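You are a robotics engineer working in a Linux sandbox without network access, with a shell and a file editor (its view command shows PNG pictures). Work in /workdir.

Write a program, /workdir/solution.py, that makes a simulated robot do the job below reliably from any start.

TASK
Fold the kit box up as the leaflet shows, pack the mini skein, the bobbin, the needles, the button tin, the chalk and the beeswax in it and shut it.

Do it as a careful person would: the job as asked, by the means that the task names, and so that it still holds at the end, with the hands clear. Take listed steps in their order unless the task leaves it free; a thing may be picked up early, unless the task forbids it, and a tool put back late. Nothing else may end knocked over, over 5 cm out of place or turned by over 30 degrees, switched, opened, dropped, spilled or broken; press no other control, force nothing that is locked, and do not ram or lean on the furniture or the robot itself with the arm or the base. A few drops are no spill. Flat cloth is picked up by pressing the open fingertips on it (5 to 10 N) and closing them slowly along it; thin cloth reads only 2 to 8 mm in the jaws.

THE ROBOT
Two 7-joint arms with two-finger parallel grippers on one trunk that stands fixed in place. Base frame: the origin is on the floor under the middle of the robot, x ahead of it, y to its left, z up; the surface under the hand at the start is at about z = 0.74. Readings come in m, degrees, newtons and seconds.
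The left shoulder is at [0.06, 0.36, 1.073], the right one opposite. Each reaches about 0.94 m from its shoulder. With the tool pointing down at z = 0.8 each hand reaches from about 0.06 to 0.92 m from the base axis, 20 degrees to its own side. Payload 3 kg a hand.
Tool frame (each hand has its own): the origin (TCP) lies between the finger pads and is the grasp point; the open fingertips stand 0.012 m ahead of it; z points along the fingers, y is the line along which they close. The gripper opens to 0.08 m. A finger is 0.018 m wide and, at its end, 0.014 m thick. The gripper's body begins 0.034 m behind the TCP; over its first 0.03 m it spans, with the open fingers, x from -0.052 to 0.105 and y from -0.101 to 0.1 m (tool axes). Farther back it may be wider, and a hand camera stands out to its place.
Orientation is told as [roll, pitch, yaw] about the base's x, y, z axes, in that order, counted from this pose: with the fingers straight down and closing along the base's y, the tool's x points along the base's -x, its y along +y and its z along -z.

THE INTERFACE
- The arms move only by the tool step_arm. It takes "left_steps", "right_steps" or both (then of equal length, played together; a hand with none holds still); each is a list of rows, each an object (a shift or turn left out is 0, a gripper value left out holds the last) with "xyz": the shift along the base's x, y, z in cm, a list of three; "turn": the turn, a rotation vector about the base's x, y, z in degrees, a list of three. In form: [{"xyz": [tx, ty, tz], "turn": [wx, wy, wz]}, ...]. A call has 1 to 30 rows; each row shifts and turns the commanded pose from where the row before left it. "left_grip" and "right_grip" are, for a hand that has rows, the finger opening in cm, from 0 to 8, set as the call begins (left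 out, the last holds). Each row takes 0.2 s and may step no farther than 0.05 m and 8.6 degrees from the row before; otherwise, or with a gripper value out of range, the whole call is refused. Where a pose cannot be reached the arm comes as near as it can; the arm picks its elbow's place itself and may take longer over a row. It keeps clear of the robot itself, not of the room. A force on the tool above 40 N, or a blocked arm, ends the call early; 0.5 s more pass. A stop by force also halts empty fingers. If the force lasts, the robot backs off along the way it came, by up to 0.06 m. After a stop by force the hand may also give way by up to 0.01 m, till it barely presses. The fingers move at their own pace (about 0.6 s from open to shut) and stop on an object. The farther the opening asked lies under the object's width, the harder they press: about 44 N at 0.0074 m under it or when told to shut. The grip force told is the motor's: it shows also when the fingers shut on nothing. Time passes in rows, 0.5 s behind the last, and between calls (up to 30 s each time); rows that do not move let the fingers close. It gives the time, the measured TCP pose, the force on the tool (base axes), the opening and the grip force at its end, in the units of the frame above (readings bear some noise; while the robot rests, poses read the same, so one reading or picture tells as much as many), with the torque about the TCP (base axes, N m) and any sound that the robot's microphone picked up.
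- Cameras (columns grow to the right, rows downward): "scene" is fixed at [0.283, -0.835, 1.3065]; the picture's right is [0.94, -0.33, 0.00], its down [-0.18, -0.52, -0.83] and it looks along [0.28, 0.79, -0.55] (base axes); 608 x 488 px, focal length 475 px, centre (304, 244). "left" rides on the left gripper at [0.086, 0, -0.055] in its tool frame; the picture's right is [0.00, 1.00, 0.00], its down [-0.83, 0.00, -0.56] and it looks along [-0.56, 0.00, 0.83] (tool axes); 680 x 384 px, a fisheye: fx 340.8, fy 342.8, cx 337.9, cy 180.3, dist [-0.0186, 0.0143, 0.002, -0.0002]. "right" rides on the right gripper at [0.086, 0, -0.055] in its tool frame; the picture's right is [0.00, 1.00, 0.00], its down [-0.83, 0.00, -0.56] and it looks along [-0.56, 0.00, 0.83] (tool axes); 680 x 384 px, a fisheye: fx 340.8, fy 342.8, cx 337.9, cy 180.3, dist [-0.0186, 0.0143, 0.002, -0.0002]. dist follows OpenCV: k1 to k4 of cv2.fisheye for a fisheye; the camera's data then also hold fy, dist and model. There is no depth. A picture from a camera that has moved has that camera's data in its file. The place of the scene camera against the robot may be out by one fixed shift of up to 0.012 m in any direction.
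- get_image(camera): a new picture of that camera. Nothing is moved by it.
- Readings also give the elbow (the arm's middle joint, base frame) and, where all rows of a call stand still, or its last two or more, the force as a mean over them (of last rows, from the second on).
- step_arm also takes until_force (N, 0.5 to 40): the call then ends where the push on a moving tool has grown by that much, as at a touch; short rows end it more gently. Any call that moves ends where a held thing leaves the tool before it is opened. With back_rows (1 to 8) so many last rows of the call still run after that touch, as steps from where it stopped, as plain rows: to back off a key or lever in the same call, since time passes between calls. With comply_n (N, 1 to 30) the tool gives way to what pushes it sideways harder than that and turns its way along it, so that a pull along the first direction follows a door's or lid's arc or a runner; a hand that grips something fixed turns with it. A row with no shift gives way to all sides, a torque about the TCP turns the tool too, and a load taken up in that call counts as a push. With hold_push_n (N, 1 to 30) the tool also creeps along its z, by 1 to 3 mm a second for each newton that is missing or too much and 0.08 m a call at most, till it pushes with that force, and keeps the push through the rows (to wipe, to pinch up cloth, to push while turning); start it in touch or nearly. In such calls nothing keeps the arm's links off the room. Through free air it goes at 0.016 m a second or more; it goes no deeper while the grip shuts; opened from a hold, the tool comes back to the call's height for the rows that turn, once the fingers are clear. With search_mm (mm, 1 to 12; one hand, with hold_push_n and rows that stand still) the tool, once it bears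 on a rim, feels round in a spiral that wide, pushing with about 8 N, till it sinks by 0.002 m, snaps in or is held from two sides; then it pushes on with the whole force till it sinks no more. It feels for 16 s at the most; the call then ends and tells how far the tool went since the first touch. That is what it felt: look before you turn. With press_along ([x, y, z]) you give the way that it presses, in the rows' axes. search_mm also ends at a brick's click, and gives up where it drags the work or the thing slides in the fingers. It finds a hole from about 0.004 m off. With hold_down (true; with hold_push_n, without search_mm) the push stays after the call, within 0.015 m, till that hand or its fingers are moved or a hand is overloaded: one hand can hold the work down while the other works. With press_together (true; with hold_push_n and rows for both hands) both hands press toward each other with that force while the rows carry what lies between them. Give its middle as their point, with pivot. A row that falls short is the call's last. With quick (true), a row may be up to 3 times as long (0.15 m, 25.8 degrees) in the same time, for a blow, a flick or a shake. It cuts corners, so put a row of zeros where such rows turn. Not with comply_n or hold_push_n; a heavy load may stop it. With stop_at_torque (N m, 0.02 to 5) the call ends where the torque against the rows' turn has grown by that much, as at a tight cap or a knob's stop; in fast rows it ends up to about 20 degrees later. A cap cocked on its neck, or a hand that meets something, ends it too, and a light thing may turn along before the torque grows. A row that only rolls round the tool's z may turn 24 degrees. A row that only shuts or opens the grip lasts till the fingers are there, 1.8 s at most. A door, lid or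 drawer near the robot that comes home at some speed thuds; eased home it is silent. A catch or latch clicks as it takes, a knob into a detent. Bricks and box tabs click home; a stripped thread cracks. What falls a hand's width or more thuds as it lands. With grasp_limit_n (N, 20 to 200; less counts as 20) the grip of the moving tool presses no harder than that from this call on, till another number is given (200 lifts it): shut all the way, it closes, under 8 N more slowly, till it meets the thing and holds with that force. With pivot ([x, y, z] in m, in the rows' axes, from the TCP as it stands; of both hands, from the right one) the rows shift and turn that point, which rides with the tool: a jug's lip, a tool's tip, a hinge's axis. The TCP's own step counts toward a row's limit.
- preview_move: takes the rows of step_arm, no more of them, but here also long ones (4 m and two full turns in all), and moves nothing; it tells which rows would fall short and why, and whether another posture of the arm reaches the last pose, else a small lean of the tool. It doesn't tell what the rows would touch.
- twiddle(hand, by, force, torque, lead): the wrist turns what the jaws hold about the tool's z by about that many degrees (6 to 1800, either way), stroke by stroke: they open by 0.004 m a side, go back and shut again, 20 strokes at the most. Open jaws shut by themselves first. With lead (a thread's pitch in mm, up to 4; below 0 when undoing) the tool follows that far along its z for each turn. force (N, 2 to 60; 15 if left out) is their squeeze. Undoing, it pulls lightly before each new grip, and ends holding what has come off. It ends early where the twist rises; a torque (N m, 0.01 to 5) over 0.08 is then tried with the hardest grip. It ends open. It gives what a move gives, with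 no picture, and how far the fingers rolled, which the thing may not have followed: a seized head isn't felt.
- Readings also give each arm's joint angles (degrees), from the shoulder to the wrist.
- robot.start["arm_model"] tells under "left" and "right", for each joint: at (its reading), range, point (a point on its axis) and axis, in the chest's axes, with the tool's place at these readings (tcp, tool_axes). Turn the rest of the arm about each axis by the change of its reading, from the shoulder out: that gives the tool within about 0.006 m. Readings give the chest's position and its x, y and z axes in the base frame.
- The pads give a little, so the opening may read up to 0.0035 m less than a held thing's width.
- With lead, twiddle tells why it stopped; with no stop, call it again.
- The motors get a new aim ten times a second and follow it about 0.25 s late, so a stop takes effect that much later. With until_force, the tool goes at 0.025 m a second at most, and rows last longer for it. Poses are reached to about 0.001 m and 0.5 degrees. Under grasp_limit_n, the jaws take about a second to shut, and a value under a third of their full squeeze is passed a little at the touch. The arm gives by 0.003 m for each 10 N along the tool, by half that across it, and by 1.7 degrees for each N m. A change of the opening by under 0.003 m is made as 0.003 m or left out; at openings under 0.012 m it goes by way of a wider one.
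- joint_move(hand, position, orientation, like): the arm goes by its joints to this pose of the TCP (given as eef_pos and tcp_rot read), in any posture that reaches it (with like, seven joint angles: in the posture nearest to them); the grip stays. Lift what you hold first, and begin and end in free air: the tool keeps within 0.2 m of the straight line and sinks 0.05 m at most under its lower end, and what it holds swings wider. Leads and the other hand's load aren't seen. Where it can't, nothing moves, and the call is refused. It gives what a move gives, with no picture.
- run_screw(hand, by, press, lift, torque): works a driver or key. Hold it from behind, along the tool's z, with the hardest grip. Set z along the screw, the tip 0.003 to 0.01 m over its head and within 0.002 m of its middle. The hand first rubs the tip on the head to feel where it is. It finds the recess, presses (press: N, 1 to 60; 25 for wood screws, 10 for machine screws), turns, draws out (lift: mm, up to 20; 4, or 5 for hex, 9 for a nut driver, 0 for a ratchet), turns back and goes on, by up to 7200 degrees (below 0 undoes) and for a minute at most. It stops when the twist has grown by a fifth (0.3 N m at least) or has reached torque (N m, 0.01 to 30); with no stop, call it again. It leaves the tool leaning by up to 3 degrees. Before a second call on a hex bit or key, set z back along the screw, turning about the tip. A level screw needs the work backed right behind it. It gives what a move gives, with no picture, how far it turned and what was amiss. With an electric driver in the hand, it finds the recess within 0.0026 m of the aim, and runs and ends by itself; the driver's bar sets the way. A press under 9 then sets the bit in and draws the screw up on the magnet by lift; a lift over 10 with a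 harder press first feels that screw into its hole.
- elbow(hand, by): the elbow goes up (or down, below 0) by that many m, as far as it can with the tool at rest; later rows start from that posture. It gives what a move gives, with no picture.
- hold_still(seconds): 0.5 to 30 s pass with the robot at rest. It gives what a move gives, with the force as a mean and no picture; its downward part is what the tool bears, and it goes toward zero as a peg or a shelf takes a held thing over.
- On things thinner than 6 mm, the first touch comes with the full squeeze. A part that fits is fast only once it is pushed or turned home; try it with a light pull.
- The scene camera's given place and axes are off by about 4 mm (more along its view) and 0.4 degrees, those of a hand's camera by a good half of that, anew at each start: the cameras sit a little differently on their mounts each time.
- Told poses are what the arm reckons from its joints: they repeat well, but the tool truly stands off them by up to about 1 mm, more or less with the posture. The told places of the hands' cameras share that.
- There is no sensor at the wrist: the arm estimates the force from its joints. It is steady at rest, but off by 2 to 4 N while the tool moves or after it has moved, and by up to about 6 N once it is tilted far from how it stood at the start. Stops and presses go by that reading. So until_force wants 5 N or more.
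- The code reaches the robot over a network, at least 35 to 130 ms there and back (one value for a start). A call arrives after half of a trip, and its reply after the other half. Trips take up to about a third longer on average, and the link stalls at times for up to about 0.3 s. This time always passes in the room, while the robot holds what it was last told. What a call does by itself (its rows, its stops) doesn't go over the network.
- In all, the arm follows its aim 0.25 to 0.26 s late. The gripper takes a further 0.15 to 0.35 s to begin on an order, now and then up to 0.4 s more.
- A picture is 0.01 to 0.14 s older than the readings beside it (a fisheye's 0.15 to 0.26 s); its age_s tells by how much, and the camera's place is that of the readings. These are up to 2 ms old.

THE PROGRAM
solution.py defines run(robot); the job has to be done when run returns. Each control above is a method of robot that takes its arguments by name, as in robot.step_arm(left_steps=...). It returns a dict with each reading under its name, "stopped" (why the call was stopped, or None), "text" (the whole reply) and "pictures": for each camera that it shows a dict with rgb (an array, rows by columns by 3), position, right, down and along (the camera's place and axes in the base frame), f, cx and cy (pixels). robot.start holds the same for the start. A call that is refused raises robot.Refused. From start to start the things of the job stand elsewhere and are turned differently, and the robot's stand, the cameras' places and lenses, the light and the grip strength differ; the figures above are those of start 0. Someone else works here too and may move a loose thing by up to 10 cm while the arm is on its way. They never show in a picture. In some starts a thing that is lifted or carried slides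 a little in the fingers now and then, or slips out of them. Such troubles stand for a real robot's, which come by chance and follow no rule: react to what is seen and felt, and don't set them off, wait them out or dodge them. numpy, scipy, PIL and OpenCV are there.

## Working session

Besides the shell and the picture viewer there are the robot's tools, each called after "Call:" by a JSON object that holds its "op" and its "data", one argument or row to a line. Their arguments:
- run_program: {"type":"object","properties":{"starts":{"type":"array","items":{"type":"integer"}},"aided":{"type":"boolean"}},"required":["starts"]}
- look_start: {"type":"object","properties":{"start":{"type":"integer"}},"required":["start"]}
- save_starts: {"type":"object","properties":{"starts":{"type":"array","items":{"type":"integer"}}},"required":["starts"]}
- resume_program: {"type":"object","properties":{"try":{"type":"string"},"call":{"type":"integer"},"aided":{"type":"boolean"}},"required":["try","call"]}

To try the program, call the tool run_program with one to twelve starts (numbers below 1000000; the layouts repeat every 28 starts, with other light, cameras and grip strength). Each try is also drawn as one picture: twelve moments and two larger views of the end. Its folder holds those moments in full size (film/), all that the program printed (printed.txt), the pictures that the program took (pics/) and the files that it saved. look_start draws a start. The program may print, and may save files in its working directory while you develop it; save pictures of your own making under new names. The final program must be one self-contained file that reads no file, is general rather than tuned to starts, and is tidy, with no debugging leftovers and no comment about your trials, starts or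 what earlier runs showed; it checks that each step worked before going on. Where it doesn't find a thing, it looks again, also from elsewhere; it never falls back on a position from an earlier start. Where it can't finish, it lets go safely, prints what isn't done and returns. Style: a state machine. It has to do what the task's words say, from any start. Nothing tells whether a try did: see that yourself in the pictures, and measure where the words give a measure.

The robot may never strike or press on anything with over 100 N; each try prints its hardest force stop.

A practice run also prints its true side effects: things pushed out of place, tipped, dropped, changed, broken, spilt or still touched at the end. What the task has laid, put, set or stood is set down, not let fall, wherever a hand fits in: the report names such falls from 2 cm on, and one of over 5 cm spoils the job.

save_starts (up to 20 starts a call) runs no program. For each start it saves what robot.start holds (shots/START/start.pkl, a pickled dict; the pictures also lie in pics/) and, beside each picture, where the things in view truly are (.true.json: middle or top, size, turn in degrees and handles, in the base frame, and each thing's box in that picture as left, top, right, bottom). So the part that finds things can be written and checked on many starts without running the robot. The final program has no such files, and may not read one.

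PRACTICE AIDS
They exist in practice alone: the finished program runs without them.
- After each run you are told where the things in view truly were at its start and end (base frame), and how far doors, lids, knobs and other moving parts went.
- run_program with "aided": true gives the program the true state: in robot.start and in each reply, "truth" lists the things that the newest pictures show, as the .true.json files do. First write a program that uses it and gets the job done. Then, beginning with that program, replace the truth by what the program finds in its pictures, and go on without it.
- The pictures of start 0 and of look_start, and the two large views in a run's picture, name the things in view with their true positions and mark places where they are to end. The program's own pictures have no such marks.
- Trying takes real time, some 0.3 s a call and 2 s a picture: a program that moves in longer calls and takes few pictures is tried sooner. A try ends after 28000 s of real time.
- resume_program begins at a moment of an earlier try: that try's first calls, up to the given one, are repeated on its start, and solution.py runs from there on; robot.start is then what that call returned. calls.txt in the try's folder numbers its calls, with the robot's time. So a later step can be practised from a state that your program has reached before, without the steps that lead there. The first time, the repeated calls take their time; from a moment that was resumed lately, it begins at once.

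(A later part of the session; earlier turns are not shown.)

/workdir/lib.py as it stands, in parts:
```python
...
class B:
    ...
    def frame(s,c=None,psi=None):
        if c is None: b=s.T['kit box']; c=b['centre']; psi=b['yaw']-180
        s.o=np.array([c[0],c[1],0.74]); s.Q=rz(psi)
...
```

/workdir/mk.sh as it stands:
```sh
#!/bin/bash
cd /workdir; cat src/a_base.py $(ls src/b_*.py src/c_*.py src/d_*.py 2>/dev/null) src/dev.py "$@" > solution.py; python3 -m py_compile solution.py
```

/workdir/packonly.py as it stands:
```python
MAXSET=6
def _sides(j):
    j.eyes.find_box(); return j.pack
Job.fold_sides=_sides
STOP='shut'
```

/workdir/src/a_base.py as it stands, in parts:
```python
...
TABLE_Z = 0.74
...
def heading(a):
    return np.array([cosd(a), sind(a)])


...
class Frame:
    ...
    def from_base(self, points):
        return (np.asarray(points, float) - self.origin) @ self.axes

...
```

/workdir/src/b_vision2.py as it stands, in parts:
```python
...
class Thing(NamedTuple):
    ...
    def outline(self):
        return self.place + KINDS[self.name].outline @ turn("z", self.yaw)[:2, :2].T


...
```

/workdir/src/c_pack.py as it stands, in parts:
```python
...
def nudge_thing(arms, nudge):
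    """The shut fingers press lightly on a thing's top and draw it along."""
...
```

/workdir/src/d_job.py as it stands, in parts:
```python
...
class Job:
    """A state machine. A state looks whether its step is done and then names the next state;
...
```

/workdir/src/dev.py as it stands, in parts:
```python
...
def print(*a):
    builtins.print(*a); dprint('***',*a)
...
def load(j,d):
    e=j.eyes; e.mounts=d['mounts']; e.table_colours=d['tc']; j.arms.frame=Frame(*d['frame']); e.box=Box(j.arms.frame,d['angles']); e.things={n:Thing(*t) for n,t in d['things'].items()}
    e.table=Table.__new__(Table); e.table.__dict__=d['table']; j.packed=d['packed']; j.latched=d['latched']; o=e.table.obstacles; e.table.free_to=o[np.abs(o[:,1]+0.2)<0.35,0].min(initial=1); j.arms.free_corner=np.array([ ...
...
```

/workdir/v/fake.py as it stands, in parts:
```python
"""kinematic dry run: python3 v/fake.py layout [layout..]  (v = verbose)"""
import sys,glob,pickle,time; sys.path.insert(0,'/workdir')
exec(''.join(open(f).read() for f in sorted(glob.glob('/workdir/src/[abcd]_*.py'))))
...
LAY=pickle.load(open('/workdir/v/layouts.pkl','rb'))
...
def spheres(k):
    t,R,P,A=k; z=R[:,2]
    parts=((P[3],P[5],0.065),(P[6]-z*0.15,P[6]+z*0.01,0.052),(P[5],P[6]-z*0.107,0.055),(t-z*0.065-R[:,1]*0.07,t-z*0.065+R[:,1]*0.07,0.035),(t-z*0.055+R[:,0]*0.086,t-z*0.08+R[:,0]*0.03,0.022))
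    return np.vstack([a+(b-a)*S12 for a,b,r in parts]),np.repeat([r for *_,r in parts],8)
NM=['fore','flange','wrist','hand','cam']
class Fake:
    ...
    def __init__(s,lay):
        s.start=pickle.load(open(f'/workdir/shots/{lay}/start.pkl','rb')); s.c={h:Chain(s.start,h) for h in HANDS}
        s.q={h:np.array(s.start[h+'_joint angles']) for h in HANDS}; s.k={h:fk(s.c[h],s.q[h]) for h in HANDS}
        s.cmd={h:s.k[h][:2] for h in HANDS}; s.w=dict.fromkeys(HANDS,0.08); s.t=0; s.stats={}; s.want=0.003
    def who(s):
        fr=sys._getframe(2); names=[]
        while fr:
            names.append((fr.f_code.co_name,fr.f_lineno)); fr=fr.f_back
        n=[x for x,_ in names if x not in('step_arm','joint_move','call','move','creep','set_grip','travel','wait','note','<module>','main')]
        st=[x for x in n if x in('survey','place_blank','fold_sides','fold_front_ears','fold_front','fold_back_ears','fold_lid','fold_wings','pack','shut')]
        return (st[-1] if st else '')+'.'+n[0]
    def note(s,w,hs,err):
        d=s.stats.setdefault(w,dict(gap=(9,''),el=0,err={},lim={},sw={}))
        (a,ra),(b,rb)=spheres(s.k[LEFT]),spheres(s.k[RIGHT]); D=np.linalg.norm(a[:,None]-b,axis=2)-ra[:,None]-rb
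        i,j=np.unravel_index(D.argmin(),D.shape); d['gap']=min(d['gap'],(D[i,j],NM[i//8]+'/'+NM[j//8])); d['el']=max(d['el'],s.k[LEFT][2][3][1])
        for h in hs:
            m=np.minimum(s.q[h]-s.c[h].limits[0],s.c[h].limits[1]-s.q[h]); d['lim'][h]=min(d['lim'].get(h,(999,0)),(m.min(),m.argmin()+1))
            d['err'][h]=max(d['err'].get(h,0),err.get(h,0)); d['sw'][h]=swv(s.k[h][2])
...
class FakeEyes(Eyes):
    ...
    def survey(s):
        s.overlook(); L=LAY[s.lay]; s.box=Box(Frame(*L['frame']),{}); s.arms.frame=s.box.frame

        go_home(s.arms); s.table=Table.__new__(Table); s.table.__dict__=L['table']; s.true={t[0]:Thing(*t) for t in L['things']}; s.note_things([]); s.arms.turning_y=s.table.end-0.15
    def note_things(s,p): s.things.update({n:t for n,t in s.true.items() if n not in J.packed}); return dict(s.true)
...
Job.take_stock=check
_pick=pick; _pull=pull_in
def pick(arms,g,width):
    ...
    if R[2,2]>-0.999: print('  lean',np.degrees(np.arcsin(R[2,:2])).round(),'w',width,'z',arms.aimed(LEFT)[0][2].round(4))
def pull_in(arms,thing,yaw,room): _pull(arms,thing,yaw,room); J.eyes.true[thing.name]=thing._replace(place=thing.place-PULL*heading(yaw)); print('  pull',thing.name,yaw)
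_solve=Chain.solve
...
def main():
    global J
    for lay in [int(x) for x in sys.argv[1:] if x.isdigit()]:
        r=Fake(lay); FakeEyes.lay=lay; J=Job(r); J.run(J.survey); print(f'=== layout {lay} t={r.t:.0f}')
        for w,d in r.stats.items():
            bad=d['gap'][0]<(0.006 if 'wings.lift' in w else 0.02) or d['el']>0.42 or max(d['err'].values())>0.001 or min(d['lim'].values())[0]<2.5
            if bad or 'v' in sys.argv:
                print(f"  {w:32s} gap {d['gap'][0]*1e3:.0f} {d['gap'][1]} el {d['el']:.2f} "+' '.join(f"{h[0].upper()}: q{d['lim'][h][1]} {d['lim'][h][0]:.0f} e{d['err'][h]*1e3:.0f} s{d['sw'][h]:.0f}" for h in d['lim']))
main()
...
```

```bash
cd /workdir; python3 - <<'E'
s=open('v/fake.py').read()
s=s.replace("'set_grip','travel','wait','note','<module>','main')]","'set_grip','travel','wait','note','<module>','main','ask','touch_down','fly')]")
s=s.replace("s.table.__dict__=L['table']; s.true={t[0]:Thing(*t) for t in L['things']}; s.note_things([]); s.arms.turning_y=s.table.end-0.15",
"s.table.__dict__=dict(L['table']); s.true={t[0]:Thing(*t) for t in L['things']}; s.note_things([]); o=s.table.obstacles; s.table.free_to=o[np.abs(o[:,1]+0.2)<0.35,0].min(initial=1); s.arms.free_corner=np.array([s.table.free_to-0.17,s.table.end-0.15]); s.arms.robot.end=s.table.end")
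s=s.replace("_pick=pick; _pull=pull_in","_pick=pick; _nudge=nudge_thing")
a=s.index("def pull_in("); b=s.index("\n",a)
s=s[:a]+"""def nudge_thing(arms,n): _nudge(arms,n); print('  nudge',n.thing.name,J.eyes.true[n.thing.name].place,'->',n.thing.place,round(n.yaw),n.lean); J.eyes.true[n.thing.name]=n.thing
_fetch=Job.fetch; RNG=np.random.default_rng(int(os.environ.get('SEED',0))); MOVED=set()
def fetch(s,name):
    if 'm' in sys.argv and (FakeEyes.lay,name) not in MOVED:
        MOVED.add((FakeEyes.lay,name)); t=s.eyes.true[name]; T=s.eyes.table
        for _ in range(100):
            n=t._replace(place=t.place+RNG.uniform(0.03,0.1)*heading(RNG.uniform(0,360)),yaw=t.yaw+RNG.uniform(-20,20)); o=n.outline()
            oth=[x for k,x in s.eyes.true.items() if k!=name and k not in s.packed]
            if o[:,0].min()>T.edge+0.005 and o[:,1].max()<T.end-0.005 and all(np.linalg.norm(x.place-n.place)>0.06 for x in oth) and np.linalg.norm(T.obstacles-n.place,axis=1).min()>0.04 and s.arms.frame.from_base([*n.place,0])[1]>0.15:
                s.eyes.true[name]=n; break
    _fetch(s,name)
Job.fetch=fetch"""+s[b:]
s=s.replace("import sys,glob,","import os,sys,glob,")
s=s.replace("d=s.stats.setdefault(w,dict(gap=(9,''),el=0,err={},lim={},sw={}))","""d=s.stats.setdefault(w,dict(gap=(9,''),el=0,err={},lim={},sw={},leaf=9,wall=9))
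        for h in hs:
            t,R,P,A=s.k[h]; pts=t+HANDPTS@R.T; c,r=spheres(s.k[h]); pts=np.vstack([pts,c[:24]]); r=np.r_[np.zeros(len(HANDPTS)),r[:24]]
            d['wall']=min(d['wall'],(s.end+0.018-pts[:,1]-r).min())
            if s.leaf:
                b=(pts[:,:2]-s.leaf[:2])@heading(s.leaf[2]+90); l=(pts[:,:2]-s.leaf[:2])@heading(s.leaf[2]); z=pts[:,2]-TABLE_Z
                g=np.maximum.reduce([(-0.0965+0.145*z/0.265-b)*0.877,np.abs(l)-0.21,z-0.265,b-0.0965])-r; d['leaf']=min(d['leaf'],g.min())""")
s=s.replace("NM=['fore'","LEAF=pickle.load(open('/workdir/v/leaflets.pkl','rb'))\nHANDPTS=np.array([(x,y,z) for z in(-0.034,-0.1) for x,y in [(x,y) for x in(-0.04,0.04) for y in np.linspace(-0.101,0.101,9)]+[(0.11,-0.03),(0.11,0.03),(0.08,-0.03),(0.08,0.03)]]+[(0,y,0.012) for y in(-0.05,0.05)])\nNM=['fore'")
s=s.replace("s.stats={}; s.want=0.003","s.stats={}; s.want=0.003; s.leaf=LEAF.get(lay); s.end=LAY[lay]['table']['end']")
s=s.replace("or min(d['lim'].values())[0]<2.5","or min(d['lim'].values())[0]<2.5 or d['leaf']<0.008 or d['wall']<0.008")
s=s.replace("""el {d['el']:.2f} "+""","""el {d['el']:.2f} leaf {d['leaf']*1e3:.0f} wall {d['wall']*1e3:.0f} "+""")
s=s.replace("r=Fake(lay); FakeEyes.lay=lay;","r=Fake(lay); FakeEyes.lay=lay; print(f'--- {lay}');")
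open('v/fake.py','w').write(s)
E
nproc; time python3 v/fake.py 20 1 | uniq | head -50
```

```text
2
--- 20
  lean [-5. -3.] w 0.034743345841214315 z 0.0065
The box is folded, packed and shut.
=== layout 20 t=683
--- 1
The box is folded, packed and shut.
=== layout 1 t=684
real	0m8.475s
user	0m8.148s
sys	0m0.229s
```

```bash
cd /workdir; (python3 v/fake.py $(seq 0 13) | uniq > /tmp/f1.txt &  python3 v/fake.py $(seq 14 27) | uniq > /tmp/f2.txt; wait); cat /tmp/f1.txt /tmp/f2.txt | grep -v "^===\|The box is"
```

```text
--- 0
  nudge needles [0.655 0.513] -> [0.655 0.473] 88 0
  pack.nudge_thing                 gap 658 fore/fore el 0.42 leaf 217 wall 26 L: q7 42 e0 s-1
--- 1
--- 2
--- 3
  survey.overlook                  gap 240 hand/hand el 0.41 leaf 316 wall 0 L: q4 12 e0 s0 R: q4 20 e0 s-0
--- 4
--- 5
  nudge beeswax [0.628 0.452] -> [0.608 0.417] 81 0
--- 6
--- 7
  pack.pick                        gap 566 fore/fore el 0.42 leaf 9000 wall 32 L: q4 10 e0 s-0
--- 8
  lean [ 7. -2.] w 0.034641016151377546 z 0.0065
--- 9
  nudge needles [0.531 0.5  ] -> [0.531 0.46 ] 81 0
--- 10
--- 11
--- 12
  lean [  1. -11.] w 0.034743345841214315 z 0.009
--- 13
--- 14
  lean [9. 0.] w 0.03370912528670956 z 0.0065
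  lean [7. 1.] w 0.04 z 0.0065
--- 15
  lean [13. -4.] w 0.04560646362319528 z 0.0065
--- 16
  nudge chalk [0.663 0.513] -> [0.663 0.473] 88 0
  pack.nudge_thing                 gap 659 fore/fore el 0.42 leaf 9000 wall 26 L: q7 42 e0 s-1
--- 17
  lean [-8. -1.] w 0.03370912528670956 z 0.0065
  lean [15.  0.] w 0.034641016151377546 z 0.0065
  survey.overlook                  gap 173 hand/hand el 0.42 leaf 9000 wall 8 L: q4 9 e0 s-0 R: q4 20 e0 s0
--- 18
  lean [9. 0.] w 0.03370912528670956 z 0.0065
  lean [-5. -1.] w 0.04560646362319528 z 0.0065
--- 19
--- 20
  lean [-5. -3.] w 0.034743345841214315 z 0.0065
--- 21
--- 22
--- 23
--- 24
  lean [15.  0.] w 0.03370912528670956 z 0.0065
  nudge chalk [0.639 0.312] -> [0.604 0.332] -67 0
  survey.overlook                  gap 183 hand/hand el 0.41 leaf 326 wall 1 L: q4 12 e0 s-0 R: q4 20 e0 s-0
  pack.pick                        gap 534 flange/fore el 0.42 leaf 38 wall 34 L: q4 5 e0 s-1
--- 25
--- 26
  lean [ 8. -0.] w 0.04560646362319528 z 0.0065
  nudge beeswax [0.67  0.344] -> [0.69  0.379] -52 0
  survey.overlook                  gap 229 hand/hand el 0.41 leaf 304 wall -0 L: q4 12 e0 s-0 R: q4 20 e0 s-0
--- 27
```

```bash
cd /workdir; python3 - <<'E'
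import pickle,numpy as np
L=pickle.load(open('v/layouts.pkl','rb'))
for k in range(28):
    s=pickle.load(open(f'shots/{k}/start.pkl','rb'))
    print(k,np.round(s['left_eef_pos'],3),np.round(s['left_tcp_rot']),np.round(s['left_elbow'],3),round(L[k]['table']['end'],3))
E
```

```text
0 [0.517 0.397 1.069] [0. 0. 0.] [0.058 0.361 1.4  ] 0.576
1 [0.569 0.377 0.984] [-0. -0.  0.] [0.143 0.363 1.389] 0.528
2 [0.428 0.428 1.029] [0. 0. 0.] [-0.012  0.34   1.391] 0.576
3 [0.456 0.493 0.985] [0. 0. 0.] [0.058 0.357 1.4  ] 0.576
4 [0.393 0.399 1.018] [0. 0. 0.] [-0.051  0.332  1.379] 0.528
5 [0.386 0.423 1.054] [0. 0. 0.] [-0.069  0.324  1.371] 0.524
6 [0.516 0.364 1.022] [ 0.  0. -0.] [0.074 0.359 1.399] 0.532
7 [0.39  0.39  1.029] [0. 0. 0.] [-0.063  0.337  1.375] 0.576
8 [0.397 0.395 1.007] [ 0. -0.  0.] [-0.041  0.334  1.382] 0.528
9 [0.423 0.443 0.988] [0. 0. 0.] [0.009 0.345 1.395] 0.576
10 [0.595 0.357 1.052] [0. 0. 0.] [0.137 0.36  1.39 ] 0.524
11 [0.519 0.325 1.042] [0. 0. 0.] [0.069 0.354 1.399] 0.528
12 [0.386 0.405 1.   ] [-0.  0.  0.] [-0.048  0.333  1.38 ] 0.528
13 [0.559 0.367 1.008] [ 0.  0. -0.] [0.121 0.361 1.394] 0.524
14 [0.503 0.415 1.053] [-0.  0.  0.] [0.051 0.363 1.399] 0.528
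15 [0.495 0.424 1.05 ] [0. 0. 0.] [0.047 0.353 1.399] 0.528
16 [0.487 0.428 1.008] [ 0.  0. -0.] [0.059 0.357 1.4  ] 0.576
17 [0.3   0.438 1.082] [0. 0. 0.] [-0.18   0.407  1.29 ] 0.528
18 [0.496 0.436 0.992] [ 0. -0. -0.] [0.076 0.361 1.399] 0.628
19 [0.372 0.382 1.016] [-0.  0. -0.] [-0.079  0.336  1.367] 0.576
20 [0.368 0.418 1.081] [-0. -0.  0.] [-0.099  0.334  1.357] 0.576
21 [0.45  0.442 1.047] [ 0.  0. -0.] [0.006 0.342 1.395] 0.58
22 [0.453 0.384 1.048] [ 0. -0.  0.] [-0.002  0.352  1.393] 0.528
23 [0.576 0.379 1.078] [ 0.  0. -0.] [0.112 0.362 1.395] 0.528
24 [0.424 0.492 1.014] [0. 0. 0.] [0.011 0.339 1.395] 0.576
25 [0.502 0.344 1.052] [0. 0. 0.] [0.047 0.359 1.399] 0.532
26 [0.434 0.497 1.061] [0. 0. 0.] [0.004 0.335 1.394] 0.58
27 [0.415 0.377 1.022] [ 0.  0. -0.] [-0.032  0.346  1.386] 0.576
```

```bash
cd /workdir; (SEED=1 python3 v/fake.py $(seq 0 13) m | uniq > /tmp/f1.txt &  SEED=2 python3 v/fake.py $(seq 14 27) m | uniq > /tmp/f2.txt; wait); cat /tmp/f1.txt /tmp/f2.txt | grep -v "^===\|The box is\|overlook\|lean \["
```

```text
--- 0
  pack.fly_over                    gap 552 fore/fore el 0.41 leaf 60 wall 7 L: q4 26 e0 s-2
  pack.pick                        gap 583 fore/fore el 0.41 leaf 45 wall 7 L: q4 32 e0 s-2
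  pack.carry                       gap 383 flange/fore el 0.41 leaf 45 wall 7 L: q4 33 e0 s0
--- 1
--- 2
--- 3
  nudge needles [0.413 0.528] -> [0.393 0.494] 89 0
  pack.nudge_thing                 gap 628 fore/fore el 0.43 leaf 222 wall 11 L: q4 10 e0 s1
--- 4
--- 5
  nudge beeswax [0.608 0.5  ] -> [0.608 0.46 ] 90 -15
  nudge beeswax [0.608 0.46 ] -> [0.588 0.425] 87 0
  pack.fly_over                    gap 500 hand/fore el 0.39 leaf 9000 wall 7 L: q4 15 e0 s-0
--- 6
--- 7
  nudge mini skein [0.594 0.534] -> [0.594 0.494] 90 0
  pack.fly_over                    gap 564 hand/flange el 0.41 leaf 9000 wall 5 L: q4 5 e0 s-0
  pack.nudge_thing                 gap 654 fore/fore el 0.43 leaf 9000 wall 5 L: q7 44 e0 s-1
--- 8
--- 9
--- 10
--- 11
--- 12
--- 13
--- 14
--- 15
--- 16
  nudge chalk [0.589 0.486] -> [0.569 0.452] 73 0
--- 17
--- 18
--- 19
--- 20
--- 21
--- 22
--- 23
--- 24
  pack.pick                        gap 560 fore/fore el 0.42 leaf 64 wall 39 L: q4 4 e0 s-1
--- 25
--- 26
--- 27
```

```bash
cd /workdir; ./mk.sh packonly.py
```

```text
(no output)
```

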